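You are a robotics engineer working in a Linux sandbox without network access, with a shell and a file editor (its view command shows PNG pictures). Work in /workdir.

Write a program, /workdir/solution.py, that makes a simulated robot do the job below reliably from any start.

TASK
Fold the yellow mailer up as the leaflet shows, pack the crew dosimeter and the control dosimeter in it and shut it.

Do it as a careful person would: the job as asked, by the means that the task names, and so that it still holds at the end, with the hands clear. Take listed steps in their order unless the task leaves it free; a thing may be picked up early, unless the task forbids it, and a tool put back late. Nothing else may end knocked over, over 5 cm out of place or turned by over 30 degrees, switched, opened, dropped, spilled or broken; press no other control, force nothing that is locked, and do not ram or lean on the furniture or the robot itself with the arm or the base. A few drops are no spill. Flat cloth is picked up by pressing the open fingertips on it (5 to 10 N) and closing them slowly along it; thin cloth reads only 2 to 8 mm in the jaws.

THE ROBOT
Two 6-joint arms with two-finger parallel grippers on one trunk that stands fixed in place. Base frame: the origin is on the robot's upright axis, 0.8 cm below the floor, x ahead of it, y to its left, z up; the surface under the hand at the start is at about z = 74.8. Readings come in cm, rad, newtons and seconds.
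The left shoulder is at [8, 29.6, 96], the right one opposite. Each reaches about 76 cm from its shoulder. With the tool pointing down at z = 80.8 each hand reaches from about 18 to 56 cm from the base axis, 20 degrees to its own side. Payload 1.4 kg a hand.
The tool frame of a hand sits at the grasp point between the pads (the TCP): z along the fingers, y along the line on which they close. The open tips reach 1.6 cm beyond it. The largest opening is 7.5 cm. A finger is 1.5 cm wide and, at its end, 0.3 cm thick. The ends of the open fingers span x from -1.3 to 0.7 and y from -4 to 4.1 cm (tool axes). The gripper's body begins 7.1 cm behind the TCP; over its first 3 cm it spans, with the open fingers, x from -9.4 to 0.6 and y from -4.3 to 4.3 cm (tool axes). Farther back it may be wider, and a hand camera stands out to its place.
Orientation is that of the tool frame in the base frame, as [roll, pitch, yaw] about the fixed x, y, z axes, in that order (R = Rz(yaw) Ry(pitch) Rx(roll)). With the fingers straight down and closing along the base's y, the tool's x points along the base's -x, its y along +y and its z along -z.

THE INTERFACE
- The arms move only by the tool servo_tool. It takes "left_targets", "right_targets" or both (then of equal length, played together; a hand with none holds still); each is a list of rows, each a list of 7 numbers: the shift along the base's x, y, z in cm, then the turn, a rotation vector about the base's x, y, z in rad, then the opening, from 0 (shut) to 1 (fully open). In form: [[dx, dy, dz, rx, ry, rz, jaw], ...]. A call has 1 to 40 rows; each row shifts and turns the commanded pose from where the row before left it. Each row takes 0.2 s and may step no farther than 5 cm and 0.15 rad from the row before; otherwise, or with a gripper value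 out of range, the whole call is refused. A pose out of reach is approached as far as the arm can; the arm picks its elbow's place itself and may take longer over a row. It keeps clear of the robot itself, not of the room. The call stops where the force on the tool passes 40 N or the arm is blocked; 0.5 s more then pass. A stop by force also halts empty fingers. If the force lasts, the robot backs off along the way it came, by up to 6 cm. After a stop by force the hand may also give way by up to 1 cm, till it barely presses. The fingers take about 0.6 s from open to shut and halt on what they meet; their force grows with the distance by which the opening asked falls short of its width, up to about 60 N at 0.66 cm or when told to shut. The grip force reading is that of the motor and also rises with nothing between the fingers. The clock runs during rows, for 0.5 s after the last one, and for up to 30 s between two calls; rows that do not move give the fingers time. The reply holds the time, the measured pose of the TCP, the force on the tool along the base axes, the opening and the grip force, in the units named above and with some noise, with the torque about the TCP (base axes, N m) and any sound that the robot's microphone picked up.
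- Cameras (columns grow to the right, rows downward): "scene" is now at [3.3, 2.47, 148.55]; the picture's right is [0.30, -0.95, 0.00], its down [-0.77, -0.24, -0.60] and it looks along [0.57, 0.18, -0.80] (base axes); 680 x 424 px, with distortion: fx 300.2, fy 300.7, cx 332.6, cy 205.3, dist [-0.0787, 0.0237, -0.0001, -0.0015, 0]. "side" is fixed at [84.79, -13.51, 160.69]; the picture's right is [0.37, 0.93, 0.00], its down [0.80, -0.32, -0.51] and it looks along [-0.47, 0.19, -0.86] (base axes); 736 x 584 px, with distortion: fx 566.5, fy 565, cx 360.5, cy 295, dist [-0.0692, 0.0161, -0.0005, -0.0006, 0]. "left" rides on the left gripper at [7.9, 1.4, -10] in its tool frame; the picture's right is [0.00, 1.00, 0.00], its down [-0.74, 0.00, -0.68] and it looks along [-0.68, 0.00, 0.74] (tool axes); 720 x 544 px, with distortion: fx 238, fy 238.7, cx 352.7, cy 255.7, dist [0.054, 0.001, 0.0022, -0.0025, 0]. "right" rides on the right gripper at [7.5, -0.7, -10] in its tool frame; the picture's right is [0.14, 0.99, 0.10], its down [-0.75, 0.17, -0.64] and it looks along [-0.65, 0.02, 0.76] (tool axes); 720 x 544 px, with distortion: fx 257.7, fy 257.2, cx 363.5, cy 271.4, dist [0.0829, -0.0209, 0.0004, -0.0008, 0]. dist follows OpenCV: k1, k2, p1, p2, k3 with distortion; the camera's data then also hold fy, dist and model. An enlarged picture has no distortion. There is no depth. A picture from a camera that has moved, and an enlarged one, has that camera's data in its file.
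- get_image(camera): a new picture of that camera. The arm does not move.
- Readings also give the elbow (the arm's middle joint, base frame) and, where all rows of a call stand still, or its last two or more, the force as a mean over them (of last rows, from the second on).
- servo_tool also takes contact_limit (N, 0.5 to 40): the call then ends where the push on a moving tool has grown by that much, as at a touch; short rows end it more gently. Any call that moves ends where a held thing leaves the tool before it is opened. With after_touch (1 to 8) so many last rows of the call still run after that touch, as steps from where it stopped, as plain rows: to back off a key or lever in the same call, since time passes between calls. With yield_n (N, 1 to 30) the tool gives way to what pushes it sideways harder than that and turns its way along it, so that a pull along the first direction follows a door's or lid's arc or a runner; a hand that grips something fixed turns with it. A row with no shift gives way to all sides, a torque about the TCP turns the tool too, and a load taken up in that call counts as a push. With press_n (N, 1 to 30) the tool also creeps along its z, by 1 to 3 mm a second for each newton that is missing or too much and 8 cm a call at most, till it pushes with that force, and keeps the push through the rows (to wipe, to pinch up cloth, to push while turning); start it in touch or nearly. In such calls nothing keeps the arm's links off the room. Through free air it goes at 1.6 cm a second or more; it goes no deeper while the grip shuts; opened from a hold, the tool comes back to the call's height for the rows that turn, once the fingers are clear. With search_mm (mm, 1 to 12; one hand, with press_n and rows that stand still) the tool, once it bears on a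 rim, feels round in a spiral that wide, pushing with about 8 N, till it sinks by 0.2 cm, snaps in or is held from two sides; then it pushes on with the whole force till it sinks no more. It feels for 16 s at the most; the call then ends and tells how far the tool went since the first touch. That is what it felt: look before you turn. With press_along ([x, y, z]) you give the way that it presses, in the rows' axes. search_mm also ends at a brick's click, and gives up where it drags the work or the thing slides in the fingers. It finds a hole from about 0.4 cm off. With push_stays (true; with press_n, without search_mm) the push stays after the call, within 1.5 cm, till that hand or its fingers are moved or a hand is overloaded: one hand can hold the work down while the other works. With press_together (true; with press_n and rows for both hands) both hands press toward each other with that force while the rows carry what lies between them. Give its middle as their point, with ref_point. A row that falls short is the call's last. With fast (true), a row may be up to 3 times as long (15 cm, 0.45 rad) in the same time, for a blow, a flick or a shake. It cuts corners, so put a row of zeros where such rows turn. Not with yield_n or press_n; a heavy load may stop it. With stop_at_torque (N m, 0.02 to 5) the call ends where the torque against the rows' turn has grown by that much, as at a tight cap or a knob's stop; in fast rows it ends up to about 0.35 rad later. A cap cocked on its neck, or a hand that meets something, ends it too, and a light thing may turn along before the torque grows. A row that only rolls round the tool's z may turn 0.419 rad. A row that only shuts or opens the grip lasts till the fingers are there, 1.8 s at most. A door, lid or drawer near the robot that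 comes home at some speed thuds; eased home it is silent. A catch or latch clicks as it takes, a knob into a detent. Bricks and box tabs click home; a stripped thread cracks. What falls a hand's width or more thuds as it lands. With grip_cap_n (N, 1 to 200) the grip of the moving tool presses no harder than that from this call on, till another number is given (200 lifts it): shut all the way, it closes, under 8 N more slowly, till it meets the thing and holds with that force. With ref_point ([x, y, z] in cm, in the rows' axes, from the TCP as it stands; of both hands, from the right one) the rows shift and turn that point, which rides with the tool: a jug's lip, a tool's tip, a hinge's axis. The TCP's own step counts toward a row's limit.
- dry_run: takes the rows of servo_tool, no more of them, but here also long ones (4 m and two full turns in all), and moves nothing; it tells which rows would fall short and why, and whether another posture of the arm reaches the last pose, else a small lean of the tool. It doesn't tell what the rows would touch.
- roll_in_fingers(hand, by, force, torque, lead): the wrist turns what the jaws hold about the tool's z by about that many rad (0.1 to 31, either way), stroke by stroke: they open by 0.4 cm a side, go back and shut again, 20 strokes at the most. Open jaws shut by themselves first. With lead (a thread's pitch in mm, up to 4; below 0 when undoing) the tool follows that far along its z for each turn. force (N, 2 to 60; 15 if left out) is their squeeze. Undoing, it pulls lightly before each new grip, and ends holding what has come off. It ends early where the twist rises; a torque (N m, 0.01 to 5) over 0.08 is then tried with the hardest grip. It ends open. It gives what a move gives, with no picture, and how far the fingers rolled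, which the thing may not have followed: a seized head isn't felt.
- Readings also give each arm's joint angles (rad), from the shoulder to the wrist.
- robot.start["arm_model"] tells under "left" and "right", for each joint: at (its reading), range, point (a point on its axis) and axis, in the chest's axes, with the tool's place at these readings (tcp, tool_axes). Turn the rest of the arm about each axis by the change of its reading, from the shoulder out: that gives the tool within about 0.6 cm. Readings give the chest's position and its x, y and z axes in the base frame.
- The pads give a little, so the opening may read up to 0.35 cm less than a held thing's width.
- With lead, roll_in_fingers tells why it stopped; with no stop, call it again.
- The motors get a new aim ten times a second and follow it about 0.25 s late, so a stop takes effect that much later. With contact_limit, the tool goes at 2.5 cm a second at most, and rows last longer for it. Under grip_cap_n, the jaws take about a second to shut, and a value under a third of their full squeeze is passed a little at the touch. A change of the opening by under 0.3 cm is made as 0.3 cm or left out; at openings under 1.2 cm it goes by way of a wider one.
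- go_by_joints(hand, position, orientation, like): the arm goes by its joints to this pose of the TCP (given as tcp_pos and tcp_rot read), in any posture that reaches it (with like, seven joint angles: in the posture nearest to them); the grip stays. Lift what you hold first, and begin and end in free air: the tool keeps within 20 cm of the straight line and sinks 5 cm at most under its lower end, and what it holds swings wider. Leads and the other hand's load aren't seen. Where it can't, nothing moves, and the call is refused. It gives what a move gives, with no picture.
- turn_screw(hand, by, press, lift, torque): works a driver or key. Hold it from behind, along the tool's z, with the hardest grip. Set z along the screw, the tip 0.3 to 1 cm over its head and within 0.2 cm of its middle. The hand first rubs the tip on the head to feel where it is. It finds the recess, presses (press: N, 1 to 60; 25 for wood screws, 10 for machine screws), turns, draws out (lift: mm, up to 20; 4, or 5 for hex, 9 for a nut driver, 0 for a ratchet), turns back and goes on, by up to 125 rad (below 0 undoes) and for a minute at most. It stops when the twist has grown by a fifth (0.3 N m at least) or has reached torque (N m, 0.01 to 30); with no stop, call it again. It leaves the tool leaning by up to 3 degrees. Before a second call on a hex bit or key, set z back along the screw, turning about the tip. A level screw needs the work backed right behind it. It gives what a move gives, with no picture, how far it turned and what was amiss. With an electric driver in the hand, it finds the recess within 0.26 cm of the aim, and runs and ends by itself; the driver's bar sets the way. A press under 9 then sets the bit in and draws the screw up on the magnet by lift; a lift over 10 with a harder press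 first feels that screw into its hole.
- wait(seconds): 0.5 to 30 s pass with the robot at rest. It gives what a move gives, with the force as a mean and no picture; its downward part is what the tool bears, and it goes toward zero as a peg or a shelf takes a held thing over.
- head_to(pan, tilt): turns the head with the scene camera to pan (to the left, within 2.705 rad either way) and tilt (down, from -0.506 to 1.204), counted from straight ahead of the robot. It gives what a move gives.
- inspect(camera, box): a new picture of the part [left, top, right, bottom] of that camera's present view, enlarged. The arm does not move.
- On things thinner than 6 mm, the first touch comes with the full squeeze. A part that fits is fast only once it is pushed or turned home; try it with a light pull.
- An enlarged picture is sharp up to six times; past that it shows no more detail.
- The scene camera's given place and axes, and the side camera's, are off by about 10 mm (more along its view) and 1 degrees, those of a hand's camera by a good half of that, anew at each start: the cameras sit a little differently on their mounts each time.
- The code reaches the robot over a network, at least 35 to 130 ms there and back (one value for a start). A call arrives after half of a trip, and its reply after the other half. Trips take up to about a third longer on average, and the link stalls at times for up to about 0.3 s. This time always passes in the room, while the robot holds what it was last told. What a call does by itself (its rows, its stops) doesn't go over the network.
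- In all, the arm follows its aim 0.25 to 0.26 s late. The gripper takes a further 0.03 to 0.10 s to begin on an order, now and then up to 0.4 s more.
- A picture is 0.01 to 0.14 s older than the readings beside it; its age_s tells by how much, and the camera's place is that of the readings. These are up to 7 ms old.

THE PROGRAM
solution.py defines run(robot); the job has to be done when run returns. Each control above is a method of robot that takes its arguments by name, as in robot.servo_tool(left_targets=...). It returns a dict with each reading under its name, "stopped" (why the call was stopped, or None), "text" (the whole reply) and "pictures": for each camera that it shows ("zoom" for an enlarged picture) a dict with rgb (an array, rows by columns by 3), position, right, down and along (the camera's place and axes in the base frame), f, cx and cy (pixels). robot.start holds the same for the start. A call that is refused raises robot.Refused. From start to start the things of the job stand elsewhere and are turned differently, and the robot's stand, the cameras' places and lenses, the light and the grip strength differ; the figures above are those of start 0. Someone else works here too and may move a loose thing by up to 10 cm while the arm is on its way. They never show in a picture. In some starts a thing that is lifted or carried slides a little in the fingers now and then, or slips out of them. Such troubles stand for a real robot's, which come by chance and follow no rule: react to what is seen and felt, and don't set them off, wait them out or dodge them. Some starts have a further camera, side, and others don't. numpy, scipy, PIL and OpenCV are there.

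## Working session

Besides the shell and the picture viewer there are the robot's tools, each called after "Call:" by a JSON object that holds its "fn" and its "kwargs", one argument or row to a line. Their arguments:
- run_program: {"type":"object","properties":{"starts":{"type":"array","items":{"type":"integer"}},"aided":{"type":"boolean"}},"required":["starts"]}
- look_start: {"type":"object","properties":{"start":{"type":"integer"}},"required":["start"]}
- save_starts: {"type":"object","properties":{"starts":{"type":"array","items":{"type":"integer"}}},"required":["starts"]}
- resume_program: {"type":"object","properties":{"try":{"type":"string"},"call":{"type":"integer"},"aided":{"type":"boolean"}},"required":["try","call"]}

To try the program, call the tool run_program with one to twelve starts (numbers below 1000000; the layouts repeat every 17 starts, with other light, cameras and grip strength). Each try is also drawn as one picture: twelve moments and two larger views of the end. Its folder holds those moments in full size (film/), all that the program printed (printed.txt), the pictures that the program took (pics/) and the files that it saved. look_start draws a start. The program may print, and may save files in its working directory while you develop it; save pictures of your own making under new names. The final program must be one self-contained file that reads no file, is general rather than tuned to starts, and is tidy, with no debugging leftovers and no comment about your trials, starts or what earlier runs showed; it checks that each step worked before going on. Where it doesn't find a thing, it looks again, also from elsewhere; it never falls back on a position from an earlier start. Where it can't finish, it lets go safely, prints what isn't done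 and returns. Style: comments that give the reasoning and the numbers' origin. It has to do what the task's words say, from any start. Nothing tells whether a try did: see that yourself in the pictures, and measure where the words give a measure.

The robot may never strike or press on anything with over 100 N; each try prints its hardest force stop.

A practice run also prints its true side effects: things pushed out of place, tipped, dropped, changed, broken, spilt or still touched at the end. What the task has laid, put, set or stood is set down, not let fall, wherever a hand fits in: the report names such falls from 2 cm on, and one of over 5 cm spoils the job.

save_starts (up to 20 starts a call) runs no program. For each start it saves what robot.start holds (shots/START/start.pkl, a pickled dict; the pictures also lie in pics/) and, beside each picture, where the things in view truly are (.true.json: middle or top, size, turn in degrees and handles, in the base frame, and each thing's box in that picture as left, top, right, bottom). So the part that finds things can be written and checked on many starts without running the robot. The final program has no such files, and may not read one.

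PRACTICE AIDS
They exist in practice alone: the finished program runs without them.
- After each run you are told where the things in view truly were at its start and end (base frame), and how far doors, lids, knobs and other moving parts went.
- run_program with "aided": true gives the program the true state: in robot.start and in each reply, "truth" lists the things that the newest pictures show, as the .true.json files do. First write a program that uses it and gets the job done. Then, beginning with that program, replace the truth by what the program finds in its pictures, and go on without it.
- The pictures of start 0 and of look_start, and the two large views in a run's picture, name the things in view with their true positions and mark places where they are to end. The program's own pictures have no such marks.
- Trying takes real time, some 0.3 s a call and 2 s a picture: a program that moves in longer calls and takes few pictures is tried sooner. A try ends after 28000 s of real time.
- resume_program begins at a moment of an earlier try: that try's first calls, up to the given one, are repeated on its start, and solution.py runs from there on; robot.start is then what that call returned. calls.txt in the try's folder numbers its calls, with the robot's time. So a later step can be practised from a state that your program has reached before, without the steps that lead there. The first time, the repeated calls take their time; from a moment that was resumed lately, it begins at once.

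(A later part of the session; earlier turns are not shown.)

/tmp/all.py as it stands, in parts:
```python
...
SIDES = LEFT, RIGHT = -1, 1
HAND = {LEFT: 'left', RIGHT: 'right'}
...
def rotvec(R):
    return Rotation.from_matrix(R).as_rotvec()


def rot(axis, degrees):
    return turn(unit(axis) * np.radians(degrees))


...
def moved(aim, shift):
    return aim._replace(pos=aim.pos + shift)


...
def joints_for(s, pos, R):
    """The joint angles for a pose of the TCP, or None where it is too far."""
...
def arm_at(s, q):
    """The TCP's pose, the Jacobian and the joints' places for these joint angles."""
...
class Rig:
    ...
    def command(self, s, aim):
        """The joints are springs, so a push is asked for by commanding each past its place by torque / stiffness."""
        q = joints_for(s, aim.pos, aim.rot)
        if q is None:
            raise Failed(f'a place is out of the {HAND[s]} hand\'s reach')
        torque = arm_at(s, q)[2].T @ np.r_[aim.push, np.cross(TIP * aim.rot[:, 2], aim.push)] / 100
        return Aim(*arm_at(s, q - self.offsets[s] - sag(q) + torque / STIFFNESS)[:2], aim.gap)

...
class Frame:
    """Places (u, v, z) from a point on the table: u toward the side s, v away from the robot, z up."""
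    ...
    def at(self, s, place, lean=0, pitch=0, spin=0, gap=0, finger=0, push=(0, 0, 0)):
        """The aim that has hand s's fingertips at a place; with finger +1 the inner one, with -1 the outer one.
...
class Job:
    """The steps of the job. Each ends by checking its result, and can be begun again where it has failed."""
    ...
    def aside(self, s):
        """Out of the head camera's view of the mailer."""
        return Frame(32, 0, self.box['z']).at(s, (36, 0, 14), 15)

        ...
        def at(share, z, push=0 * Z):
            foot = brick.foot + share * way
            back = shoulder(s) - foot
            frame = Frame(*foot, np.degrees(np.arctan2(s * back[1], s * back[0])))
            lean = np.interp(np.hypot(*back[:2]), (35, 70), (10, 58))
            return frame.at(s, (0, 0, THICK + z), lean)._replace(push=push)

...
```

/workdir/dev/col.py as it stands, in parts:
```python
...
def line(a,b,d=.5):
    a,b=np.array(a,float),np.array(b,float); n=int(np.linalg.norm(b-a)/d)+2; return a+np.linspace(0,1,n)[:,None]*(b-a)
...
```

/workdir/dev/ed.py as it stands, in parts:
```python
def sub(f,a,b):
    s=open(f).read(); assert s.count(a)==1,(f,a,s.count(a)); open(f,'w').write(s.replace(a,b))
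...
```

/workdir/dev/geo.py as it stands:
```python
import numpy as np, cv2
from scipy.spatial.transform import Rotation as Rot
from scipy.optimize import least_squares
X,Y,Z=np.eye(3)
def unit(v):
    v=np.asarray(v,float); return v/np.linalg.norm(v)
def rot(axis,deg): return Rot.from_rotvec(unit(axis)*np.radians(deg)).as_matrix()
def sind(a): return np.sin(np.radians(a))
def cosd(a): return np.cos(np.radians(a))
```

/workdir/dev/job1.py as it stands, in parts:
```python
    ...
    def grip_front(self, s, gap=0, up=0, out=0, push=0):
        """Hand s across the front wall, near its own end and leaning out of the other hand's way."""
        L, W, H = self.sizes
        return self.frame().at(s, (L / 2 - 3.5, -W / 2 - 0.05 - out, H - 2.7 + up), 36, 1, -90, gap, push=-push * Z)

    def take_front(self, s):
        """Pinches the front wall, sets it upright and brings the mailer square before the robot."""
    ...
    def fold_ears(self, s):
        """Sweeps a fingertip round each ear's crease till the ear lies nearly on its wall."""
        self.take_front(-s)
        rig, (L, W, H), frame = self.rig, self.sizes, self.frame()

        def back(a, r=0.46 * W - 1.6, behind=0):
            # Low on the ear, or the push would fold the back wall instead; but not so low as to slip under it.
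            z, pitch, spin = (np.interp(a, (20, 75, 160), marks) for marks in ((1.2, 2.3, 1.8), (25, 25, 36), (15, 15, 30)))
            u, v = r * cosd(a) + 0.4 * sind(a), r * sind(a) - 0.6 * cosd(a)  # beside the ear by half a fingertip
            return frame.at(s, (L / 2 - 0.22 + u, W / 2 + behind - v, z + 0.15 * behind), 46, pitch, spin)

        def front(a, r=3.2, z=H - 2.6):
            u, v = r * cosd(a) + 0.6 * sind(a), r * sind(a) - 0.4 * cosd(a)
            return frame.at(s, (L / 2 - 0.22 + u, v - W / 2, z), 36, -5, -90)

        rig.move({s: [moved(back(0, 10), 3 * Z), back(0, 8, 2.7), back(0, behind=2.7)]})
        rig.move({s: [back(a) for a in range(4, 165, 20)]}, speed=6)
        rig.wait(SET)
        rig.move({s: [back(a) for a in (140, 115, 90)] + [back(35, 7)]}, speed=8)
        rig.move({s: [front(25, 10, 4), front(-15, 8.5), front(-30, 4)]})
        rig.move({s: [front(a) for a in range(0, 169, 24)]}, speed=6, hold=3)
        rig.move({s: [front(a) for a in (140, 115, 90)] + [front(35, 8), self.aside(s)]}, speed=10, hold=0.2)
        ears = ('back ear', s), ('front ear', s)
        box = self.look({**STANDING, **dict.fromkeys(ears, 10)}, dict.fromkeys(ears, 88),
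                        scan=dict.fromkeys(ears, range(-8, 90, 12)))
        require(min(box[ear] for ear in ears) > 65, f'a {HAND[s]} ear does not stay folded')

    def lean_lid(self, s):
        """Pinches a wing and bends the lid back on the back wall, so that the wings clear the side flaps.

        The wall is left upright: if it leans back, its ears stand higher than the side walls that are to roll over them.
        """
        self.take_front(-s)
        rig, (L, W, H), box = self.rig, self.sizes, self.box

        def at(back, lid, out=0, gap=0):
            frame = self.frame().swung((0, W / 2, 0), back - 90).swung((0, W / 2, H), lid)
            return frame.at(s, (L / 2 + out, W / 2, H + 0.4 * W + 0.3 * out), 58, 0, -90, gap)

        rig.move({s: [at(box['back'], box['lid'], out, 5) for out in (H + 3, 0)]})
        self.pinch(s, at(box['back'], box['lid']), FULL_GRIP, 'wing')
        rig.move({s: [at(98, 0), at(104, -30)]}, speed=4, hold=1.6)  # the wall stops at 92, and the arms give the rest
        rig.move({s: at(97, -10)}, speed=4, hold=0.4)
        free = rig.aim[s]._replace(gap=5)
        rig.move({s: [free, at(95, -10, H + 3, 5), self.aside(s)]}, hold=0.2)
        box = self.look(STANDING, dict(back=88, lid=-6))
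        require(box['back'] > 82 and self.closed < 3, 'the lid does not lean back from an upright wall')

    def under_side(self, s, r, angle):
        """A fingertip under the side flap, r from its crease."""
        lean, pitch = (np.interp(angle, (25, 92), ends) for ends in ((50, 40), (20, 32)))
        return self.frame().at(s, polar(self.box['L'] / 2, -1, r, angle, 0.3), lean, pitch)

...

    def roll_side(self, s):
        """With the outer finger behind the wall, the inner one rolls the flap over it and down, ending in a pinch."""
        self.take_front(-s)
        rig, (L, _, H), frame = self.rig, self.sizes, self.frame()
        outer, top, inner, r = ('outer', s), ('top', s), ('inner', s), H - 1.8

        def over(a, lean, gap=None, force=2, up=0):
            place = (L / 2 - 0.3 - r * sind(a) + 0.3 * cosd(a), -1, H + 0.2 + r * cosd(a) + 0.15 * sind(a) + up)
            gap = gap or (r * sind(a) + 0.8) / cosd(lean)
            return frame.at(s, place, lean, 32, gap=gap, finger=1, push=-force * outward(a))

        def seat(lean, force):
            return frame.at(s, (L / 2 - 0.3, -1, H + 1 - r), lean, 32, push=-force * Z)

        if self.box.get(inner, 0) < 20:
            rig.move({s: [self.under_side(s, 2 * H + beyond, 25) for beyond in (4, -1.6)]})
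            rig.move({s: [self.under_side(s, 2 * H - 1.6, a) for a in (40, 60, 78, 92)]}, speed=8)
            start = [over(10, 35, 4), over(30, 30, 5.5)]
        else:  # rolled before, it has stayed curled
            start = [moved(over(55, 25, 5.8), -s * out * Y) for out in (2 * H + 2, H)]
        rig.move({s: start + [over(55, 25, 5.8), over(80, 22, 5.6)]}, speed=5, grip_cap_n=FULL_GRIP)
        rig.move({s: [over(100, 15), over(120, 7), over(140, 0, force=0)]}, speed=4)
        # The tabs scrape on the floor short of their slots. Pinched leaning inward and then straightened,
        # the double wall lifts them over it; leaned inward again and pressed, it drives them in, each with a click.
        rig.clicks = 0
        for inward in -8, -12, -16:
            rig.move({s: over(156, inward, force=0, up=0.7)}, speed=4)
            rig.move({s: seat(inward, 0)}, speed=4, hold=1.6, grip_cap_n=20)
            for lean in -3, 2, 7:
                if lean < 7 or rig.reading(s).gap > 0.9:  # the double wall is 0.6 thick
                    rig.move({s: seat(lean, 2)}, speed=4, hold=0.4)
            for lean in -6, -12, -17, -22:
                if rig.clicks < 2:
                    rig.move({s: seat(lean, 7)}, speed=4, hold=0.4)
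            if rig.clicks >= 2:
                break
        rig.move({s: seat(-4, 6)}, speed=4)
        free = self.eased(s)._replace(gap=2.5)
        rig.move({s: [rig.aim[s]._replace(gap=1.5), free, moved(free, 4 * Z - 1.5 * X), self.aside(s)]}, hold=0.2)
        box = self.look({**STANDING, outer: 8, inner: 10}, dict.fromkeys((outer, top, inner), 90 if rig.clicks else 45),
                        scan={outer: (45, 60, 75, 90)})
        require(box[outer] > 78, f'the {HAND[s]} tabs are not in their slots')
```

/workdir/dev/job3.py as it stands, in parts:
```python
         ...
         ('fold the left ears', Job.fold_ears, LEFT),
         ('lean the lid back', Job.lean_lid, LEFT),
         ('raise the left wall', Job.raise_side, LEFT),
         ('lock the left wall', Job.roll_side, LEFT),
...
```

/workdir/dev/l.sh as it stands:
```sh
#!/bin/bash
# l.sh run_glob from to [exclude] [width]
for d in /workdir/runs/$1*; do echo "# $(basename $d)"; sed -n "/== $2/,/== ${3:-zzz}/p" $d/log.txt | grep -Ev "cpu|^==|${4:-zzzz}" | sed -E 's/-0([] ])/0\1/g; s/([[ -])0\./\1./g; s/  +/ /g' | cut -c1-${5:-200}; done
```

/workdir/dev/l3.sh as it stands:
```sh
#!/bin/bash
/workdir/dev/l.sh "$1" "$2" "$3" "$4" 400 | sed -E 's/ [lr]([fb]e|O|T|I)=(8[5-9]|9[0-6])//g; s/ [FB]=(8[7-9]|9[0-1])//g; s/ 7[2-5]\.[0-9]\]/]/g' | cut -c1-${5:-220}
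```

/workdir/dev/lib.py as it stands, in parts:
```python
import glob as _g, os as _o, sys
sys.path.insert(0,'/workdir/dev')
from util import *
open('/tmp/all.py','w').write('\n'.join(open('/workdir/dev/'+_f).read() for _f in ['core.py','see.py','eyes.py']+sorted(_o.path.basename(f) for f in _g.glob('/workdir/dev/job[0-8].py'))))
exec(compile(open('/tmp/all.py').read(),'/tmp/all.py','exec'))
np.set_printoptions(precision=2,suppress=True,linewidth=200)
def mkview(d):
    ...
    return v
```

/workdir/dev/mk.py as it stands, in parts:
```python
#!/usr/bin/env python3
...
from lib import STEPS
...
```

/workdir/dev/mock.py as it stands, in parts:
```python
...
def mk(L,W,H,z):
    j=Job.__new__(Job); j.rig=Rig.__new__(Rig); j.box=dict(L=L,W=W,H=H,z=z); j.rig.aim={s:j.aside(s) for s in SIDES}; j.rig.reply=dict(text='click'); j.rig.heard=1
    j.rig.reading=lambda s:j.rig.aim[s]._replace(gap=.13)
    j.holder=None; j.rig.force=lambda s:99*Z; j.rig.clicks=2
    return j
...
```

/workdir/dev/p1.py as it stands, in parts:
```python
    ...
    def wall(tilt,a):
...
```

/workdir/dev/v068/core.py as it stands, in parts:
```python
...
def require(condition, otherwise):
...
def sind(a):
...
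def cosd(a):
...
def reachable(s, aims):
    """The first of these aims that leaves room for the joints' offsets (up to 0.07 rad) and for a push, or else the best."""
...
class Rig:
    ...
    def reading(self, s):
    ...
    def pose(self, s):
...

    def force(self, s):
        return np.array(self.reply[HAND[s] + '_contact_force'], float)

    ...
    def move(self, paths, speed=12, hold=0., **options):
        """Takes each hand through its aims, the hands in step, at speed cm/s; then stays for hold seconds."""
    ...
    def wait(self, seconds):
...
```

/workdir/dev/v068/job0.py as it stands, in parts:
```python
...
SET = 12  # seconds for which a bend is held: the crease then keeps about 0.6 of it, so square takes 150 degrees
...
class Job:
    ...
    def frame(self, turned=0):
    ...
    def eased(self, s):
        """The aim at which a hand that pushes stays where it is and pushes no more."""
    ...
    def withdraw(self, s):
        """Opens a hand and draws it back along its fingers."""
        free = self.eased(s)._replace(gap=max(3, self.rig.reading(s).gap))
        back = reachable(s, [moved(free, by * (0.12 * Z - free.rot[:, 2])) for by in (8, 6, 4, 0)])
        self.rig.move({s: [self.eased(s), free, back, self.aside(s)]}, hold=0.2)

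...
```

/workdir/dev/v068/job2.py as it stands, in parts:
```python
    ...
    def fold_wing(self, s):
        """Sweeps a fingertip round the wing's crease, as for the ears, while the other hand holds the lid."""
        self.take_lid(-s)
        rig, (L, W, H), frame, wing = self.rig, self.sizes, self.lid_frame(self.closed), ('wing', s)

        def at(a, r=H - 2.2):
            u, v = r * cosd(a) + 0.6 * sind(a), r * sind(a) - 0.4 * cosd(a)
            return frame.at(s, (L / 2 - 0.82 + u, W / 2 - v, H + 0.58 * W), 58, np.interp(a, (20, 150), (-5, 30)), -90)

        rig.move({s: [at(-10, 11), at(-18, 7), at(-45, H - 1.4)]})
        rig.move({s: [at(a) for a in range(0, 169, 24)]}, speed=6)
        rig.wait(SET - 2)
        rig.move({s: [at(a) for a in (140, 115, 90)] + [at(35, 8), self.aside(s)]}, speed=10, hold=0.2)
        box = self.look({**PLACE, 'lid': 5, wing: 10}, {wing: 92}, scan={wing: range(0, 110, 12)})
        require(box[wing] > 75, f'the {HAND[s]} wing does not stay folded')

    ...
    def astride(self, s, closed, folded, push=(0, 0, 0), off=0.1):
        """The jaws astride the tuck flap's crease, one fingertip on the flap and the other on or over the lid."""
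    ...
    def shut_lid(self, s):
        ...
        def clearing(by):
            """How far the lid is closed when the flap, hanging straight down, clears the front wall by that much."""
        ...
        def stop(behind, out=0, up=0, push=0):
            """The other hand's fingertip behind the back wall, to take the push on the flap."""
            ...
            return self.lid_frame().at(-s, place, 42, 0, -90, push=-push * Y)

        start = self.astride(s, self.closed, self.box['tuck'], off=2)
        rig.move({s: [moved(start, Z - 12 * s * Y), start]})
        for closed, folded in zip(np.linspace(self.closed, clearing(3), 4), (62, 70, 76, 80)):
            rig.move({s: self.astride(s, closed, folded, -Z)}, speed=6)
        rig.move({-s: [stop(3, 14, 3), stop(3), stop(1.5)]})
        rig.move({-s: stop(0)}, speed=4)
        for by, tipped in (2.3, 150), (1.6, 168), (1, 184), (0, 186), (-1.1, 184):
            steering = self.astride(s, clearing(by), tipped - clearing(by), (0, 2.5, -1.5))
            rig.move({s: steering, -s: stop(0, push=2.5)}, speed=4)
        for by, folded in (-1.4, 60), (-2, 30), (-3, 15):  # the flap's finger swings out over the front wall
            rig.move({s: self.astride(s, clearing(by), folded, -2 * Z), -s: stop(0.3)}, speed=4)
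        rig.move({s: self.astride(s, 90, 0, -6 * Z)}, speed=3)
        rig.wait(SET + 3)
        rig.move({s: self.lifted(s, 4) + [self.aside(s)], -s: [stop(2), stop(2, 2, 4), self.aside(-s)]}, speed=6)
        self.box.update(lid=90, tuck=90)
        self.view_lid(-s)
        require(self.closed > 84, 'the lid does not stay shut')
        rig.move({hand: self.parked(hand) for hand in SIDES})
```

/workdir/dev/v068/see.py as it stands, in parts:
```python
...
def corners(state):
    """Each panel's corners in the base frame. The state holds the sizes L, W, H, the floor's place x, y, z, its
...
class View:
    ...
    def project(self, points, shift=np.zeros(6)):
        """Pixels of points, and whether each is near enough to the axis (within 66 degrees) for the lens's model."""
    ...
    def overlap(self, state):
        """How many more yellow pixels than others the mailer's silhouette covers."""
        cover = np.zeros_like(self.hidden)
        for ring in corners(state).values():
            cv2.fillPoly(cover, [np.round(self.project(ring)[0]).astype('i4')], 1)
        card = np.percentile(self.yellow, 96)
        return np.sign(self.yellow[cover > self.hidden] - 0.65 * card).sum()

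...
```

```bash
cd /workdir/dev && for d in /workdir/runs/06[78]*; do echo -n "$(basename $d | sed 's/_start/ /') "; grep -E "fold_walls:2[4-9]" $d/log.txt | head -3 | sed -E 's/^[0-9]+ fold_walls//; s/:: \[[^]]*\] [^ ]*//; s/ (tuck|[lr]fe)=-?[0-9]+//g' | grep -m1 "B=1[45]"; done; ./l3.sh 070 roll_side-1 zzz zzzz 170 | head -24
```

```text
067 34 067 37 067 39 067 42 068 35 :25 r e[-0.1 -1.5 0.2] F[-0 -6 5]  F=41 B=145 lid=4 lbe=-6 rbe=-6
068 36 :25 l e[0.1 1.3 0.2] F[-2 5 5]  F=42 B=144 lid=7 lbe=-5 rbe=-5
068 40 :25 l e[0.2 0.8 0.2] F[-1 4 6]  F=41 B=144 lid=8 rbe=-5
068 41 :25 r e[0.2 -1.2 0.4] F[-2 -5 4]  F=41 B=144 lid=8 lbe=-4
068 43 :25 r e[-0.1 -1.3 0.3] F[-1 -6 4]  F=40 B=145 lid=7 lbe=-6 rbe=-6
068 44 :25 r e[-0.1 -1.4 0.2] F[-2 -4 6]  F=41 B=145 lid=6 lbe=-6 rbe=-6
068 45 :25 r e[0.2 -1.1 0.1] F[-4 -6 4]  F=41 B=144 lid=5 lbe=-5 rbe=-5
068 55 :25 r e[-0.2 -1.0 0.5] F[-2 -6 6]  F=41 B=145 lid=6 lbe=-6 rbe=-6
# 070_start40
406 roll_side:15 l e[.1 -.2 .0] F[0 1 0] :: [40.5 -1.5] -92/0 lO=41
409 roll_side:16 l e[.0 -.1 -.6] F[1 1 -2] :: [40.5 -1.5] -92/0 lT=4 lI=3
411 roll_side:20 l e[.1 -.5 .0] F[-1 0 2] g5.76 :: [40.5 -1.5] -92/0 B=78 lbe=97 lT=57 lI=26
413 roll_side:21 l e[.2 -.3 .4] F[0 0 1] g2.88 :: [40.5 -1.6] -93/0 B=80 lT=43
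414 roll_side:26 l e[.2 -.2 -.0] F[-1 1 2] g2.16 :: [40.6 -1.6] -93/0 B=80 lT=41 lI=110
416 roll_side:27 l e[.4 -.1 .3] F[0 5 3] g0.76 :: [40.6 -1.7] -93/0 B=82 lT=55 lI=124
418 roll_side:30 l e[.4 -.1 .3] F[-1 2 5] g0.6 :: [40.6 -1.7] -93/0 B=83 lT=54 lI=126
419 roll_side:30 l e[.5 -.1 .3] F[0 0 4] g0.56 :: [40.6 -1.7] -93/0 B=83 lT=54 lI=126
421 roll_side:33 l e[.2 -.2 .1] F[-1 3 8] g0.64 :: [40.7 -1.7] -93/0 B=83 lT=55 lI=125
422 roll_side:33 l e[.3 -.1 .1] F[-1 5 10] g0.84 :: [40.7 -1.7] -93/0 B=83 lT=55 lI=124
423 roll_side:33 l e[.3 -.0 .1] F[1 4 8] g0.96 :: [40.7 -1.7] -93/0 B=83 lT=56 lI=124
424 roll_side:33 l e[.3 .1 .2] F[1 3 8] g0.96 left hand out of reach, approached as far as the arm can: row 1 (row 1: the arm would meet :: [40.7 -1.7] -93/0 B=83 lT=56 l
RETRY a move fell short (out of reach)
426 withdraw:4 l e[3.9 -29.8 -12.9] F[0 0 0] g3.0 left hand out of reach, approached as far as the arm can: row 4 (row 4: the arm would meet :: [40.4 -1.4] -92/0 B=83 lT=
428 withdraw:4 l e[3.9 -29.4 -12.8] F[0 0 -1] g3.04 left hand out of reach, approached as far as the arm can: row 4 (row 4: the arm would meet :: [40.4 -1.5] -92/0 B=83 l
431 withdraw:4 l e[3.7 -29.4 -12.9] F[0 0 0] g3.04 left hand out of reach, approached as far as the arm can: row 4 (row 4: the arm would meet :: [40.4 -1.4] -92/0 B=83 lT
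433 withdraw:4 r e[1.1 28.1 -8.9] F[0 0 0] g3.0 right hand out of reach, approached as far as the arm can: row 5 (row 5: the arm would mee :: [40.4 -.8] -91/0 F=82 B=83 l
435 withdraw:4 r e[1.0 28.1 -8.9] F[0 1 -1] g3.0 right hand out of reach, approached as far as the arm can: row 4 (row 4: the arm would mee :: [40.4 -.8] -91/0 F=82 B=83 
436 withdraw:4 r e[1.0 28.0 -8.9] F[0 1 1] g3.0 right hand out of reach, approached as far as the arm can: row 4 (row 4: the arm would mee :: [40.4 -.8] -91/0 F=82 B=83 l
 LOOK take_front:5 [111 124] [39.4 -.3] -89/0 B=82 tuck=3 lO=40 lT=5 TRUE [40.4 -.8] -91/0 F=82 B=83 lT=45 lI=117
438 take_front:7 r e[.0 -2.3 2.9] F[0 0 0] g1.68 right hand out of reach, approached as far as the arm can: row 1 (row 1: the arm would mee :: [40.4 -.8] -91/0 F=82 B=83 
RETRY a move fell short (out of reach)
444 withdraw:4 l e[-.3 .1 -.2] F[0 -1 0] g0.56 :: [32.5 26.8 85.1] -93/57 F=83 B=83 lT=53 lI=126 rfe=72
```

```bash
cd /workdir/dev && grep -rh "would meet" ../runs/07*/ --include=*.txt -m1 | cut -c1-300 | head -3; grep -l "would mee" ../runs/*/log.txt; for d in /workdir/runs/06[78]*; do echo -n "$(basename $d | sed 's/_start/ /') "; grep -E "roll_side:(2[6-9]|3[0-6])|^== roll" $d/log.txt | sed -E 's/^== roll.*/|/; s/^[0-9]+ roll_side:([0-9]+) . e[^F]*F[^g]*g([0-9.]+)(.*)::.*/\1:\2\3/; s/heard: //; s/click,? ?/c/g' | tr '\n' ' ' | sed -E 's/ +/ /g' | cut -c1-250; echo; done
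```

```text
424 roll_side:33 l e[0.3 0.1 0.2] F[1 3 8] g0.96 left hand out of reach, approached as far as the arm can: row 1 (row 1: the arm would meet :: [40.7 -1.7 73.4] -93/0 F=88 B=83 lfe=90 lbe=90 lO=90 lT=56 lI=124 rfe=85 rbe=88
../runs/016_start2/log.txt
../runs/026_start2/log.txt
../runs/027_start2/log.txt
../runs/032_start1/log.txt
../runs/032_start18/log.txt
../runs/032_start4/log.txt
../runs/034_start38/log.txt
../runs/038_start4/log.txt
../runs/039_start4/log.txt
../runs/056_start17/log.txt
../runs/068_start35/log.txt
../runs/068_start55/log.txt
../runs/069_start55/log.txt
../runs/070_start40/log.txt
067 34 | 28:0.7 28:0.92 cc 31:0.62 373 roll_side:33 l e[-0.1 -0.1 0.2] F[-0 0 1] :: [39.8 -0.3 74.9] -90/0 F=89 B=87 lid=8 lfe=90 lT=83 lI=97 rfe=85 rbe=95 LOOK roll_side:35 [271 282] [39.1 -0.7 74.5] -91/0 F=86 B=87 lid=10 lfe=88 lbe=93 lO=90 lT=90 lI=90 r

067 37 | 28:0.66 28:0.86 28:1.05 cc 31:0.62 390 roll_side:33 l e[-0.1 0.1 0.2] F[-0 0 -1] :: [39.5 -0.5 74.8] -91/0 F=89 B=87 lid=8 lfe=90 lT=88 lI=93 rfe=91 rbe=88 LOOK roll_side:35 [246 260] [39.2 -0.7 74.7] -91/0 F=86 B=88 lid=8 tuck=5 lfe=88 lbe=93 lO=9

067 39 | 28:0.67 28:0.84 cc 31:0.63 390 roll_side:33 l e[-0.0 0.1 0.3] F[-1 -0 -0] :: [40.2 -0.1 74.4] -91/0 F=89 B=87 lid=8 lfe=90 lT=88 lI=93 rfe=86 rbe=88 LOOK roll_side:35 [267 284] [39.3 -0.5 74.5] -92/0 F=87 B=87 lid=9 lfe=88 lbe=87 lO=90 lT=90 lI=90 

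067 42 | 28:0.75 28:1.07 28:1.35 cc 31:0.62 382 roll_side:33 l e[0.1 -0.1 -0.0] F[0 -1 -0] :: [42.2 -1.5 74.8] -92/0 F=89 B=87 lid=9 lfe=90 lT=88 lI=93 rfe=89 rbe=92 LOOK roll_side:35 [308 320] [42.2 -0.7 74.8] -92/0 F=87 B=87 lid=9 tuck=-2 lfe=88 lbe=86 lO

068 35 | 26:2.99 27:2.81 30:2.24 30:1.9 30:1.59 33:1.61 33:1.64 the left forearm leant on something, up to 5 N 33:1.58 the left forearm leant on something, up to 13 N 33:1.52 left hand out of reach, approached as far as the arm can: row 1 (row 1: the arm wo

068 36 | 26:2.16 27:1.58 30:0.83 30:0.62 33:0.67 33:0.88 cc 36:0.66 | 26:2.1 27:1.58 30:1.07 30:0.58 33:0.7 33:0.91 cc 36:0.7 

068 40 | 26:2.12 27:1.52 30:0.96 30:0.6 33:0.68 33:0.84 cc 36:0.64 | 26:2.12 27:1.56 30:0.72 30:0.6 33:0.68 33:0.88 33:1.0 cc 36:0.64 

068 41 | 26:2.03 27:1.58 30:1.02 30:0.6 33:0.7 33:0.9 cc 36:0.7 | 26:2.0 27:1.42 30:1.1 30:0.58 33:0.7 33:0.89 cc 36:0.7 

068 43 | 26:2.06 27:1.56 30:1.03 30:0.62 33:0.67 33:0.89 cc 36:0.7 | 26:2.16 27:1.66 30:1.3 30:0.96 30:0.77 33:0.72 33:0.91 cc 36:0.7 

068 44 | 26:2.5 27:1.73 30:0.69 30:0.61 33:0.74 33:0.98 cc 36:0.72 | 26:2.46 27:0.86 30:0.62 30:0.58 33:0.7 33:0.99 33:1.25 cc 36:0.67 

068 45 | 26:1.98 27:1.33 30:0.65 30:0.58 33:0.68 33:0.9 33:1.12 cc 36:0.72 | 26:2.05 27:1.51 30:0.61 30:0.58 33:0.68 33:0.94 33:1.15 cc 36:0.72 

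068 55 | 26:2.34 338 roll_side:27 l e[1.9 -3.7 3.6] F[-0 -2 9] :: [41.3 -0.6 73.2] -93/0 F=84 B=69 lid=6 lfe=157 lbe=127 lO=100 lT=20 lI=62 rfe=90 rbe=92 339 roll_side:30 l e[1.9 -3.8 3.4] F[-2 -2 12] :: [41.3 -0.6 73.2] -93/0 F=83 B=71 lid=6 lfe=163 lbe=13
```

```bash
cd /workdir/dev && grep -c "leant" ../runs/0[67]*/log.txt | grep -v ":0"; grep -h "leant" ../runs/06[789]*/log.txt ../runs/07*/log.txt | cut -c1-170; cat > /tmp/d.py <<'E'
import sys; sys.path.insert(0,'/workdir/dev')
from col import *
def dist(P):
    pl={s:arm_at(s,joints_for(s,P[s][0],P[s][1]))[3] for s in SIDES}
    seg={s:np.r_[line(pl[s][2],pl[s][3]),line(pl[s][3],pl[s][4])] for s in SIDES}
    d=np.linalg.norm(seg[1][:,None]-seg[-1],axis=2); i=np.unravel_index(d.argmin(),d.shape)
    return d.min(),i[0]/2,i[1]/2
if __name__=='__main__':
  for d in sorted(glob.glob('/workdir/runs/06[89]*')+glob.glob('/workdir/runs/070*')):
    H=pickle.load(open(d+'/hist.pkl','rb')); o={}
    for h in H:
        try: x=dist({s:h['pose'][s][1:3] for s in SIDES})
        except Exception: continue
        if x[0]<15.5: o.setdefault(h['tag'],[]).append(round(float(x[0]),1))
    print(d[-11:],{k:v[:6] for k,v in o.items() if not k.startswith('with')})
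E
python3 /tmp/d.py
```

```text
../runs/068_start35/log.txt:7
../runs/068_start55/log.txt:5
376 roll_side:33 l e[1.0 -1.2 2.2] F[-6 1 17] g1.64 the left forearm leant on something, up to 5 N :: [37.6 3.8 74.6] -94/0 F=88 B=79 lfe=96 lbe=91 lO=91 lT=29 lI=114 lW=
378 roll_side:33 l e[1.4 -1.4 2.2] F[-3 4 9] g1.58 the left forearm leant on something, up to 13 N :: [38.0 3.6 74.6] -94/0 F=88 B=79 lfe=94 lbe=91 lO=90 lT=30 lI=116 lW=
378 roll_side:33 l e[1.4 -1.3 2.3] F[-5 5 9] g1.52 left hand out of reach, approached as far as the arm can: row 1 (row 1: the arm would meet the left forearm leant on so
380 withdraw:4 l e[5.3 -25.7 -9.6] F[-0 2 3] g2.98 left hand out of reach, approached as far as the arm can: row 4 (row 4: the arm would meet the left forearm leant on so
383 withdraw:4 l e[5.2 -25.3 -10.4] F[1 2 2] g2.97 left hand out of reach, approached as far as the arm can: row 4 (row 4: the arm would meet the left forearm leant on so
386 withdraw:4 l e[5.1 -25.1 -10.4] F[1 2 1] g2.98 left hand out of reach, approached as far as the arm can: row 4 (row 4: the arm would meet the left forearm leant on so
391 withdraw:4 r e[0.3 0.1 0.1] F[-1 1 -0] the left forearm leant on something, up to 7 N :: [36.8 4.4 74.7] -91/0 F=81 B=82 lid=7 lfe=90 lbe=90 lO=90 lT=36 lI=117 lW=9 r
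343 roll_side:33 l e[1.8 -4.2 3.0] F[-2 0 11] the left forearm leant on something, up to 9 N :: [41.5 -0.7 73.1] -92/0 F=82 B=77 lid=6 lfe=166 lbe=147 lO=106 lT=23 lI=60 
344 roll_side:33 l e[1.8 -4.0 3.0] F[-4 0 10] left hand out of reach, approached as far as the arm can: row 1 (row 1: the arm would meet the left forearm leant on somethi
349 withdraw:4 l e[-4.1 4.8 -5.3] F[-2 -2 -0] the left forearm leant on something, up to 9 N :: [39.3 1.3 73.2] -87/0 F=88 B=71 lfe=98 lbe=85 lO=60 lT=19 lI=36 rfe=90 rbe
402 roll_side:33 l e[2.5 -1.9 3.4] F[-5 2 20] the left forearm leant on something, up to 10 N stops so far: 1, the hardest at 44 N :: [41.5 0.3 73.2] -91/0 F=86 B=78 lfe=
409 withdraw:4 l e[-4.4 2.6 -5.9] F[-1 -0 0] the left forearm leant on something, up to 13 N stops so far: 1, the hardest at 44 N :: [39.4 1.6 73.2] -88/0 F=89 B=80 lid=7
068_start35 {'roll_side:33': [15.0, 14.9, 14.9]}
068_start36 {}
068_start40 {'roll_side:33': [15.3]}
068_start41 {}
068_start43 {}
068_start44 {}
068_start45 {}
068_start55 {'roll_side:26': [14.8], 'roll_side:27': [14.8], 'roll_side:33': [15.4, 14.5, 14.5, 15.2, 14.9, 14.9]}
069_start55 {}
070_start40 {'roll_side:33': [15.2, 15.2]}
```

```bash
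cd /workdir/dev && for r in 068_start35 068_start55 069; do ./l3.sh $r roll_side-1 zzz zzzz 170 | sed -n '3,7p'; echo; done; grep -hE "roll_side:(16|20|21) " ../runs/068_start{36,4?}/log.txt | sed -E 's/^[0-9]+ roll_side:([0-9]+) . (e[^]]*\]) F[^]]*\]( g[0-9.]+)?.*/\1\2\3/' | sort | tr '\n' ' '
```

```text
361 roll_side:16 l e[1.8 2.6 -.1] F[2 9 2] :: [37.9 3.9] -97/1 lO=76 lT=-6 lI=-6
363 roll_side:20 l e[.2 .5 .4] F[1 2 2] g5.5 :: [37.2 3.9] -93/0 B=73 lT=40 lI=43 lW=9
365 roll_side:21 l e[.9 -.9 2.1] F[-5 1 10] g3.22 :: [37.5 3.9] -94/0 B=74 lfe=103 lT=16 lI=99 lW=9
367 roll_side:26 l e[.9 -1.3 1.9] F[-3 5 7] g2.99 :: [37.5 3.9] -94/0 B=74 lfe=109 lT=12 lI=108 lW=9
369 roll_side:27 l e[1.1 -1.6 2.3] F[-4 0 13] g2.81 :: [37.6 3.8] -94/0 B=75 lfe=106 lT=13 lI=110 lW=9

330 roll_side:16 l e[-.5 .0 -.6] F[-1 1 0] :: [39.6 .0] -89/0 lT=3 lI=2
332 roll_side:20 l e[-.2 -.4 .6] F[-2 3 5] g5.49 :: [39.7 -.1] -90/0 B=64 lfe=113 lbe=102 lT=22 lI=57
334 roll_side:21 l e[1.4 -1.5 3.7] F[-7 6 18] g3.25 :: [40.8 -.9] -94/0 B=64 lfe=171 lbe=107 lT=14 lI=68
335 roll_side:26 l e[1.5 -2.3 3.6] F[-6 1 13] g2.34 :: [40.9 -.9] -94/0 B=65 lfe=168 lbe=110 lT=14 lI=68
338 roll_side:27 l e[1.9 -3.7 3.6] F[0 -2 9] :: [41.3 -.6] -93/0 F=84 B=69 lid=6 lfe=157 lbe=127 lO=100 lT=20 lI=62

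344 roll_side:16 l e[-.5 -.1 -.7] F[0 2 0] :: [39.8 .0] -90/0 lT=4 lI=3
346 roll_side:20 l e[-.3 -.5 -.2] F[0 1 1] g5.49 :: [39.8 .0] -90/0 B=77 lT=52 lI=38
348 roll_side:21 l e[-.1 -.4 .7] F[-3 2 6] g3.25 :: [39.9 .0] -90/0 B=78 lT=30 lI=106
350 roll_side:26 l e[.2 -.4 .4] F[-1 1 2] g2.55 left hand out of reach, approached as far as the arm can: row 2 (row 2: the arm would meet :: [40.0 -.1] -91/0 B=79 lT=33 
RETRY a move fell short (out of reach)

16e[-0.1 -0.1 -0.5] 16e[-0.1 0.0 -0.4] 16e[-0.4 -0.1 -0.1] 16e[-0.5 0.3 -0.2] 16e[0.1 -0.0 -0.5] 16e[0.1 0.0 -0.3] 16e[0.1 0.4 -0.1] 16e[0.2 -0.2 -0.3] 16e[0.3 -0.1 -0.1] 16e[0.3 -0.3 -0.1] 16e[0.4 -0.1 -0.6] 16e[0.4 0.1 -0.4] 20e[-0.0 -0.5 0.2] g5.54 20e[-0.1 -0.5 -0.0] g5.47 20e[-0.1 0.3 -0.2] g5.76 20e[-0.4 0.4 0.3] g5.54 20e[-0.5 -0.2 0.3] g5.78 20e[0.0 -0.2 0.3] g5.76 20e[0.1 -0.5 0.1] g5.52 20e[0.3 -0.5 0.1] g5.52 20e[0.3 0.2 0.4] g5.5 20e[0.3 0.3 0.2] g5.52 20e[0.3 0.4 -0.2] g5.54 20e[0.3 0.4 0.4] g5.52 21e[-0.1 0.2 0.6] g2.9 21e[-0.3 -0.3 0.5] g3.3 21e[0.1 -0.2 0.4] g2.98 21e[0.1 -0.4 0.3] g2.92 21e[0.2 -0.2 0.5] g2.93 21e[0.2 0.3 0.2] g3.02 21e[0.3 -0.4 0.4] g2.76 21e[0.5 0.2 0.1] g2.92 21e[0.5 0.2 0.7] g2.98 21e[0.5 0.3 0.6] g2.83 21e[0.6 -0.2 0.3] g2.88 21e[0.6 0.5 0.3] g2.88 
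```

```bash
cd /workdir/dev && python3 -c "import lib" && cat /tmp/all.py > ../solution.py && cat >> ../solution.py <<'E'

def run(robot):
    job=Job(robot); rig=job.rig; shown=False
    for hold in ((3.5,2.7,36),(4.4,2.3,48),(5.2,2.3,54)):
      out=[]
      for H in (4.8,5.8):
        for home in ((37,6),(39,0),(44,0)):
          for pitch in (32,40):
            s=-1; res=None
            for L in np.arange(10,19,.5):
                W=12.7; fr=Frame(*home,74)
                a={-s:fr.at(-s,(L/2-hold[0],-W/2,H-hold[1]),hold[2],1,-90), s:fr.at(s,(L/2-.3,-1,2.8),-17,pitch,push=-7*Z)}
                far={-s:a[-s], s:moved(a[s],-s*12*Y)}
                rows={}
                for h in SIDES:
                    p=[rig.sent[h],job.aside(h),rig.command(h,far[h]),rig.command(h,a[h])]
                    rows[HAND[h]+'_targets']=np.array([[*(y.pos-x.pos),*rotvec(y.rot@x.rot.T),0] for x,y in zip(p,p[1:])]).tolist()
                t=robot.dry_run(**rows)['text']
                if 'meet' in t and not shown: print(t[:400]); shown=True
                if 'meet' not in t: res=L; break
            out.append(res)
      print(hold,*out)
E
```

```text
(no output)
```

Call:
{"fn": "run_program", "kwargs": {
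  "starts": [0],
  "aided": true
}}

```text
start 0: the program ran to its end; ended at 38 s after 400 calls; force stops 0; side effects: none; picture: runs/071_start0/film.png
truly, at the start (base frame, cm): yellow mailer middle [38.9, 10.6, 74.9], turned -24.0 degrees; crew dosimeter middle [29.8, 34.0, 75.7], turned -125.0 degrees; yellow mailer inside top [39.1, 11.0, 75.0], turned -24.0 degrees; control dosimeter middle [36.5, -17.2, 75.7], turned 42.0 degrees; yellow mailer left back ear middle [31.5, 22.9, 74.9], turned to 0.0 degrees (shut 90.0, open 0.0); yellow mailer left lid wing middle [36.2, 30.3, 74.9], turned to 0.0 degrees (shut 90.0, open 0.0); yellow mailer left outer wall middle [28.0, 15.5, 74.9], turned to -0.0 degrees (shut 90.0, open 0.0); yellow mailer front wall middle [35.5, 3.0, 74.9], turned to 0.0 degrees (shut 90.0, open 0.0); yellow mailer left wall top middle [25.5, 16.6, 74.9], turned to 0.0 degrees (shut 90.0, open 0.0); yellow mailer left inner wall middle [23.1, 17.7, 74.9], turned to 0.0 degrees (shut 90.0, open 0.0); yellow mailer left front ear middle [24.8, 7.9, 74.9], turned to -0.0 degrees (shut 90.0, open 0.0); yellow mailer back wall middle [42.3, 18.3, 74.9], turned to -0.0 degrees (shut 90.0, open 0.0); yellow mailer lid middle [45.7, 25.8, 74.9], turned to -0.0 degrees (shut 90.0, open 0.0); yellow mailer right front ear middle [46.3, -1.7, 74.9], turned to -0.0 degrees (shut 90.0, open 0.0); yellow mailer tuck flap middle [48.9, 33.1, 74.9], turned to -0.0 degrees (shut 90.0, open 0.0); yellow mailer right back ear middle [53.0, 13.3, 74.9], turned to 0.0 degrees (shut 90.0, open 0.0)
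truly, at the end (base frame, cm): yellow mailer middle [38.9, 10.6, 74.9], turned -24.0 degrees; crew dosimeter middle [29.8, 34.0, 75.7], turned -125.0 degrees; yellow mailer inside top [39.1, 11.0, 75.0], turned -24.0 degrees; control dosimeter middle [36.5, -17.2, 75.7], turned 42.0 degrees; yellow mailer left back ear middle [31.5, 22.9, 74.9], turned to 0.0 degrees (shut 90.0, open 0.0); yellow mailer left lid wing middle [36.2, 30.3, 74.9], turned to 0.0 degrees (shut 90.0, open 0.0); yellow mailer left outer wall middle [28.0, 15.5, 74.9], turned to -0.0 degrees (shut 90.0, open 0.0); yellow mailer front wall middle [35.5, 3.0, 74.9], turned to 0.0 degrees (shut 90.0, open 0.0); yellow mailer left wall top middle [25.5, 16.6, 74.9], turned to 0.0 degrees (shut 90.0, open 0.0); yellow mailer left inner wall middle [23.1, 17.7, 74.9], turned to 0.0 degrees (shut 90.0, open 0.0); yellow mailer left front ear middle [24.8, 7.9, 74.9], turned to -0.0 degrees (shut 90.0, open 0.0); yellow mailer back wall middle [42.3, 18.3, 74.9], turned to -0.0 degrees (shut 90.0, open 0.0); yellow mailer lid middle [45.7, 25.8, 74.9], turned to -0.0 degrees (shut 90.0, open 0.0); yellow mailer right front ear middle [46.3, -1.7, 74.9], turned to -0.0 degrees (shut 90.0, open 0.0); yellow mailer tuck flap middle [48.9, 33.1, 74.9], turned to -0.0 degrees (shut 90.0, open 0.0); yellow mailer right back ear middle [53.0, 13.3, 74.9], turned to 0.0 degrees (shut 90.0, open 0.0)
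truly, parts that move: yellow mailer left back ear turns from 90 (shut) to 0 (open) degrees: 0 at the start, 0 to 0 on the way, 0 at the end; yellow mailer left lid wing turns from 90 (shut) to 0 (open) degrees: 0 at the start, 0 to 0 on the way, 0 at the end; yellow mailer left outer wall turns from 90 (shut) to 0 (open) degrees: -0 at the start, -0 to -0 on the way, -0 at the end; yellow mailer front wall turns from 90 (shut) to 0 (open) degrees: 0 at the start, 0 to 0 on the way, 0 at the end; yellow mailer left wall top turns from 90 (shut) to 0 (open) degrees: 0 at the start, 0 to 0 on the way, 0 at the end; yellow mailer left inner wall turns from 90 (shut) to 0 (open) degrees: 0 at the start, 0 to 0 on the way, 0 at the end; yellow mailer left front ear turns from 90 (shut) to 0 (open) degrees: -0 at the start, -0 to -0 on the way, -0 at the end; yellow mailer back wall turns from 90 (shut) to 0 (open) degrees: -0 at the start, -0 to -0 on the way, -0 at the end
left hand would fall short: row 3 (row 3: the arm would meet the other arm; short by 7.2 cm and 0.0 rad; no clear posture reaches the last pose from here; it does with the tool turned by [-0.454, 0.087, -0.227] rad about the base axes)
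(3.5, 2.7, 36) 17.5 16.0 16.0 17.5 15.5 16.5 17.0 17.0 16.5 18.0 16.0 17.0
(4.4, 2.3, 48) 14.5 14.0 13.5 15.0 13.5 14.5 14.0 15.0 15.5 16.5 15.0 15.5
(5.2, 2.3, 54) 13.5 12.5 12.5 14.0 12.5 13.5 13.5 14.0 14.5 15.5 14.0 15.0
```

```bash
cd /workdir/dev && python3 - <<'E'
from ed import *
sub('job1.py','''        """Hand s across the front wall, near its own end and leaning out of the other hand's way."""
        L, W, H = self.sizes
        return self.frame().at(s, (L / 2 - 3.5, -W / 2 - 0.05 - out, H - 2.7 + up), 36, 1, -90, gap, push=-push * Z)
''','''        """Hand s across the front wall, leaning out of the other arm's way till its fingers just clear the side wall."""
        L, W, H = self.sizes
        return self.frame().at(s, (L / 2 - 4.9, -W / 2 - 0.05 - out, H - 2.4 + up), 51, 1, -90, gap, push=-push * Z)
''')
sub('job1.py','''        self.take_front(-s)
        rig, (L, W, H), box = self.rig, self.sizes, self.box

        def at(back, lid''','''        rig, (L, W, H), box = self.rig, self.sizes, self.box

        def at(back, lid''')
sub('job1.py',"at(104, -30)","at(104, -28)")
sub('job1.py','''        self.take_front(-s)
        rig, (L, _, H), frame = self.rig, self.sizes, self.frame()
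''','''        self.take_front(-s)
        if ('inner', -s) not in self.box:  # once a side is locked, it keeps the back wall upright
            self.lean_lid(s)
        rig, (L, _, H), frame = self.rig, self.sizes, self.frame()
''')
t=open('job1.py').read()
a,b,c=t.index('    def lean_lid'),t.index('    def under_side'),t.index('    def roll_side')
open('job1.py','w').write(t[:a]+t[b:c]+t[a:b]+t[c:])
sub('job3.py','''         ('lean the lid back', Job.lean_lid, LEFT),
''','')
# guards in the roll-over
sub('job1.py','''            start = [over(10, 35, 4), over(30, 30, 5.5)]
''','''            require(np.linalg.norm(rig.lag(s)) < 1.5, f'the {HAND[s]} side flap catches on something')
            start = [over(10, 35, 4), over(30, 30, 5.5)]
''')
sub('job1.py','''        # The tabs scrape''','''        require(np.linalg.norm(rig.lag(s)) < 1.8, f'the {HAND[s]} inner wall catches on something')
        # The tabs scrape''')
sub('job1.py','''        for inward in -8, -12, -16:''','''        for inward in -8, -11, -14:''')
sub('job1.py','''            for lean in -6, -12, -17, -22:
                if rig.clicks < 2:
                    rig.move({s: seat(lean, 7)}, speed=4, hold=0.4)
''','''            for lean, force in (-6, 7), (-12, 7), (-17, 7), (-18, 11):
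                if rig.clicks < 2:
                    rig.move({s: seat(lean, force)}, speed=4, hold=0.4)
''')
sub('core.py','''    def force(self, s):''','''    def lag(self, s):
        return self.aim[s].pos - self.pose(s).pos

    def force(self, s):''')
# withdraw never toward the other arm
sub('job0.py','''        """Opens a hand and draws it back along its fingers."""
        free = self.eased(s)._replace(gap=max(3, self.rig.reading(s).gap))
        back = reachable(s, [moved(free, by * (0.12 * Z - free.rot[:, 2])) for by in (8, 6, 4, 0)])
''','''        """Opens a hand and draws it back along its fingers, though not toward the other arm."""
        free = self.eased(s)._replace(gap=max(4, self.rig.reading(s).gap))
        way = 0.12 * Z - free.rot[:, 2]
        way[1] *= s * way[1] < 0
        back = reachable(s, [moved(free, by * way) for by in (8, 6, 4, 0)])
''')
# wings
sub('job2.py','''        def at(a, r=H - 2.2):
            u, v = r * cosd(a) + 0.6 * sind(a), r * sind(a) - 0.4 * cosd(a)
            return frame.at(s, (L / 2 - 0.82 + u, W / 2 - v, H + 0.58 * W), 58, np.interp(a, (20, 150), (-5, 30)), -90)
''','''        def at(a, r=H - 2.2, force=0):
            u, v = r * cosd(a) + 0.6 * sind(a), r * sind(a) - 0.4 * cosd(a)
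            return frame.at(s, (L / 2 - 0.82 + u, W / 2 - v, H + 0.58 * W), 58, np.interp(a, (20, 150), (-5, 30)), -90,
                            push=(-force * sind(a), -force * cosd(a), 0))
''')
sub('job2.py','''        rig.move({s: [at(a) for a in range(0, 169, 24)]}, speed=6)
        rig.wait(SET - 2)''','''        rig.move({s: [at(a, force=2.5 * (0 < a < 150)) for a in range(0, 169, 24)]}, speed=6)
        rig.wait(SET - 2)''')
# steering by the measured lag
sub('job2.py','''        for by, tipped in (2.3, 150), (1.6, 168), (1, 184), (0, 186), (-1.1, 184):
            steering = self.astride(s, clearing(by), tipped - clearing(by), (0, 2.5, -1.5))
            rig.move({s: steering, -s: stop(0, push=2.5)}, speed=4)
        for by, folded in (-1.4, 60), (-2, 30), (-3, 15):  # the flap's finger swings out over the front wall
            rig.move({s: self.astride(s, clearing(by), folded, -2 * Z), -s: stop(0.3)}, speed=4)
''','''        trim = 0 * Z  # makes up for what the soft arm has lagged so far
        for by, tipped in (2.3, 150), (1.6, 168), (1, 184), (0, 186), (-0.7, 186), (-1.3, 184):
            steering = self.astride(s, clearing(by), tipped - clearing(by), (0, 2.5, -1.5))
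            rig.move({s: moved(steering, trim), -s: stop(0, push=2.5)}, speed=4)
            trim = np.clip(0.3 * trim + 0.7 * rig.lag(s), -1.5, 1.5)
        for by, folded in (-1.5, 60), (-2, 30), (-3, 15):  # the flap's finger swings out over the front wall
            rig.move({s: moved(self.astride(s, clearing(by), folded, -2 * Z), trim / 2), -s: stop(0.3)}, speed=4)
''')
sub('see.py','''        card = np.percentile(self.yellow, 96)
        return np.sign(self.yellow[cover > self.hidden] - 0.65 * card).sum()''','''        card = np.percentile(self.yellow, 99.5)  # it fills a hundredth of the picture at least
        return np.sign(self.yellow[cover > self.hidden] - 0.62 * card).sum()''')
E
sed -i 's/j.rig.force=lambda s:99\*Z;/j.rig.force=lambda s:99*Z;/' mock.py; python3 mock.py; cat > /tmp/t.py <<'E'
import sys; sys.path.insert(0,'/workdir/dev')
from lib import *
for d in sorted(glob.glob('/workdir/runs/068*')):
    Ls=pickle.load(open(d+'/looks.pkl','rb'))
    for l in [Ls[8],Ls[-1]]:
        for dv in l['views']:
            v=mkview(dv); cover=np.zeros_like(v.hidden)
            for ring in corners(l['after']).values(): cv2.fillPoly(cover,[np.round(v.project(ring)[0]).astype('i4')],1)
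            ring=(cv2.dilate(cover,np.ones((61,61)))>cv2.dilate(cover,np.ones((9,9))))&(v.hidden==0)
            print(d[-2:],np.percentile(v.yellow,[96,99.5]),'in',np.percentile(v.yellow[cover>v.hidden],[20,50]),'out',np.percentile(v.yellow[ring],[50,90]),end=' | ')
    print()
E
python3 /tmp/t.py | sed 's/0\././g'
```

```text
fold_walls:18 0.1 (((18.4, 11.8, 5.8), 75, 35, 37), -1, array([0.71, 1.17, 0.92, 1.44, 1.99, 0.79]))
shut_lid:16 0.07 (((18.4, 11.8, 5.8), 75, 41, 44), 1, array([ 0.16,  0.85,  0.74,  1.47,  0.73, -1.33]))
35 [.49 .55] in [.36 .51] out [.1  .13] | 35 [.54 .61] in [.47 .52] out [.16 .52] | 
36 [.57 .59] in [.54 .56] out [.04 .1 ] | 36 [.46 .63] in [.07 .18] out [.09 .1 ] | 36 [.17 .62] in [.12 .6 ] out [.03 .07] | 
40 [.72 .75] in [.68 .71] out [.1  .12] | 40 [.69 .79] in [.11 .31] out [.12 .13] | 40 [.17 .67] in [.13 .65] out [.01 .02] | 
41 [.74 .8 ] in [.67 .7 ] out [.03 .16] | 41 [.73 .8 ] in [.02 .2 ] out [.03 .03] | 41 [.32 .75] in [.19 .72] out [.09 .1 ] | 
43 [.65 .67] in [.62 .64] out [.04 .04] | 43 [.25 .7 ] in [.02 .27] out [.04 .05] | 43 [.16 .8 ] in [.16 .74] out [.08 .08] | 
44 [.62 .7 ] in [.54 .66] out [.14 .16] | 44 [.68 .75] in [.13 .36] out [.15 .16] | 44 [.31 .86] in [.29 .85] out [.1  .17] | 
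45 [.56 .61] in [.54 .57] out [.04 .05] | 45 [.41 .65] in [.06 .2 ] out [.04 .05] | 45 [.27 .8 ] in [.23 .77] out [.1  .12] | 
55 [.58 .62] in [.53 .56] out [.16 .28] | 55 [.56 .59] in [.35 .54] out [.17 .36] | 
```

```bash
cd /workdir/dev && python3 mk.py -r 068_start55,068_start40,068_start35 fold_ears1..
```

```text
068_start55 call 113 190.8 190.8
068_start40 call 139 253.4 253.4
068_start35 call 128 222.6 222.6
```

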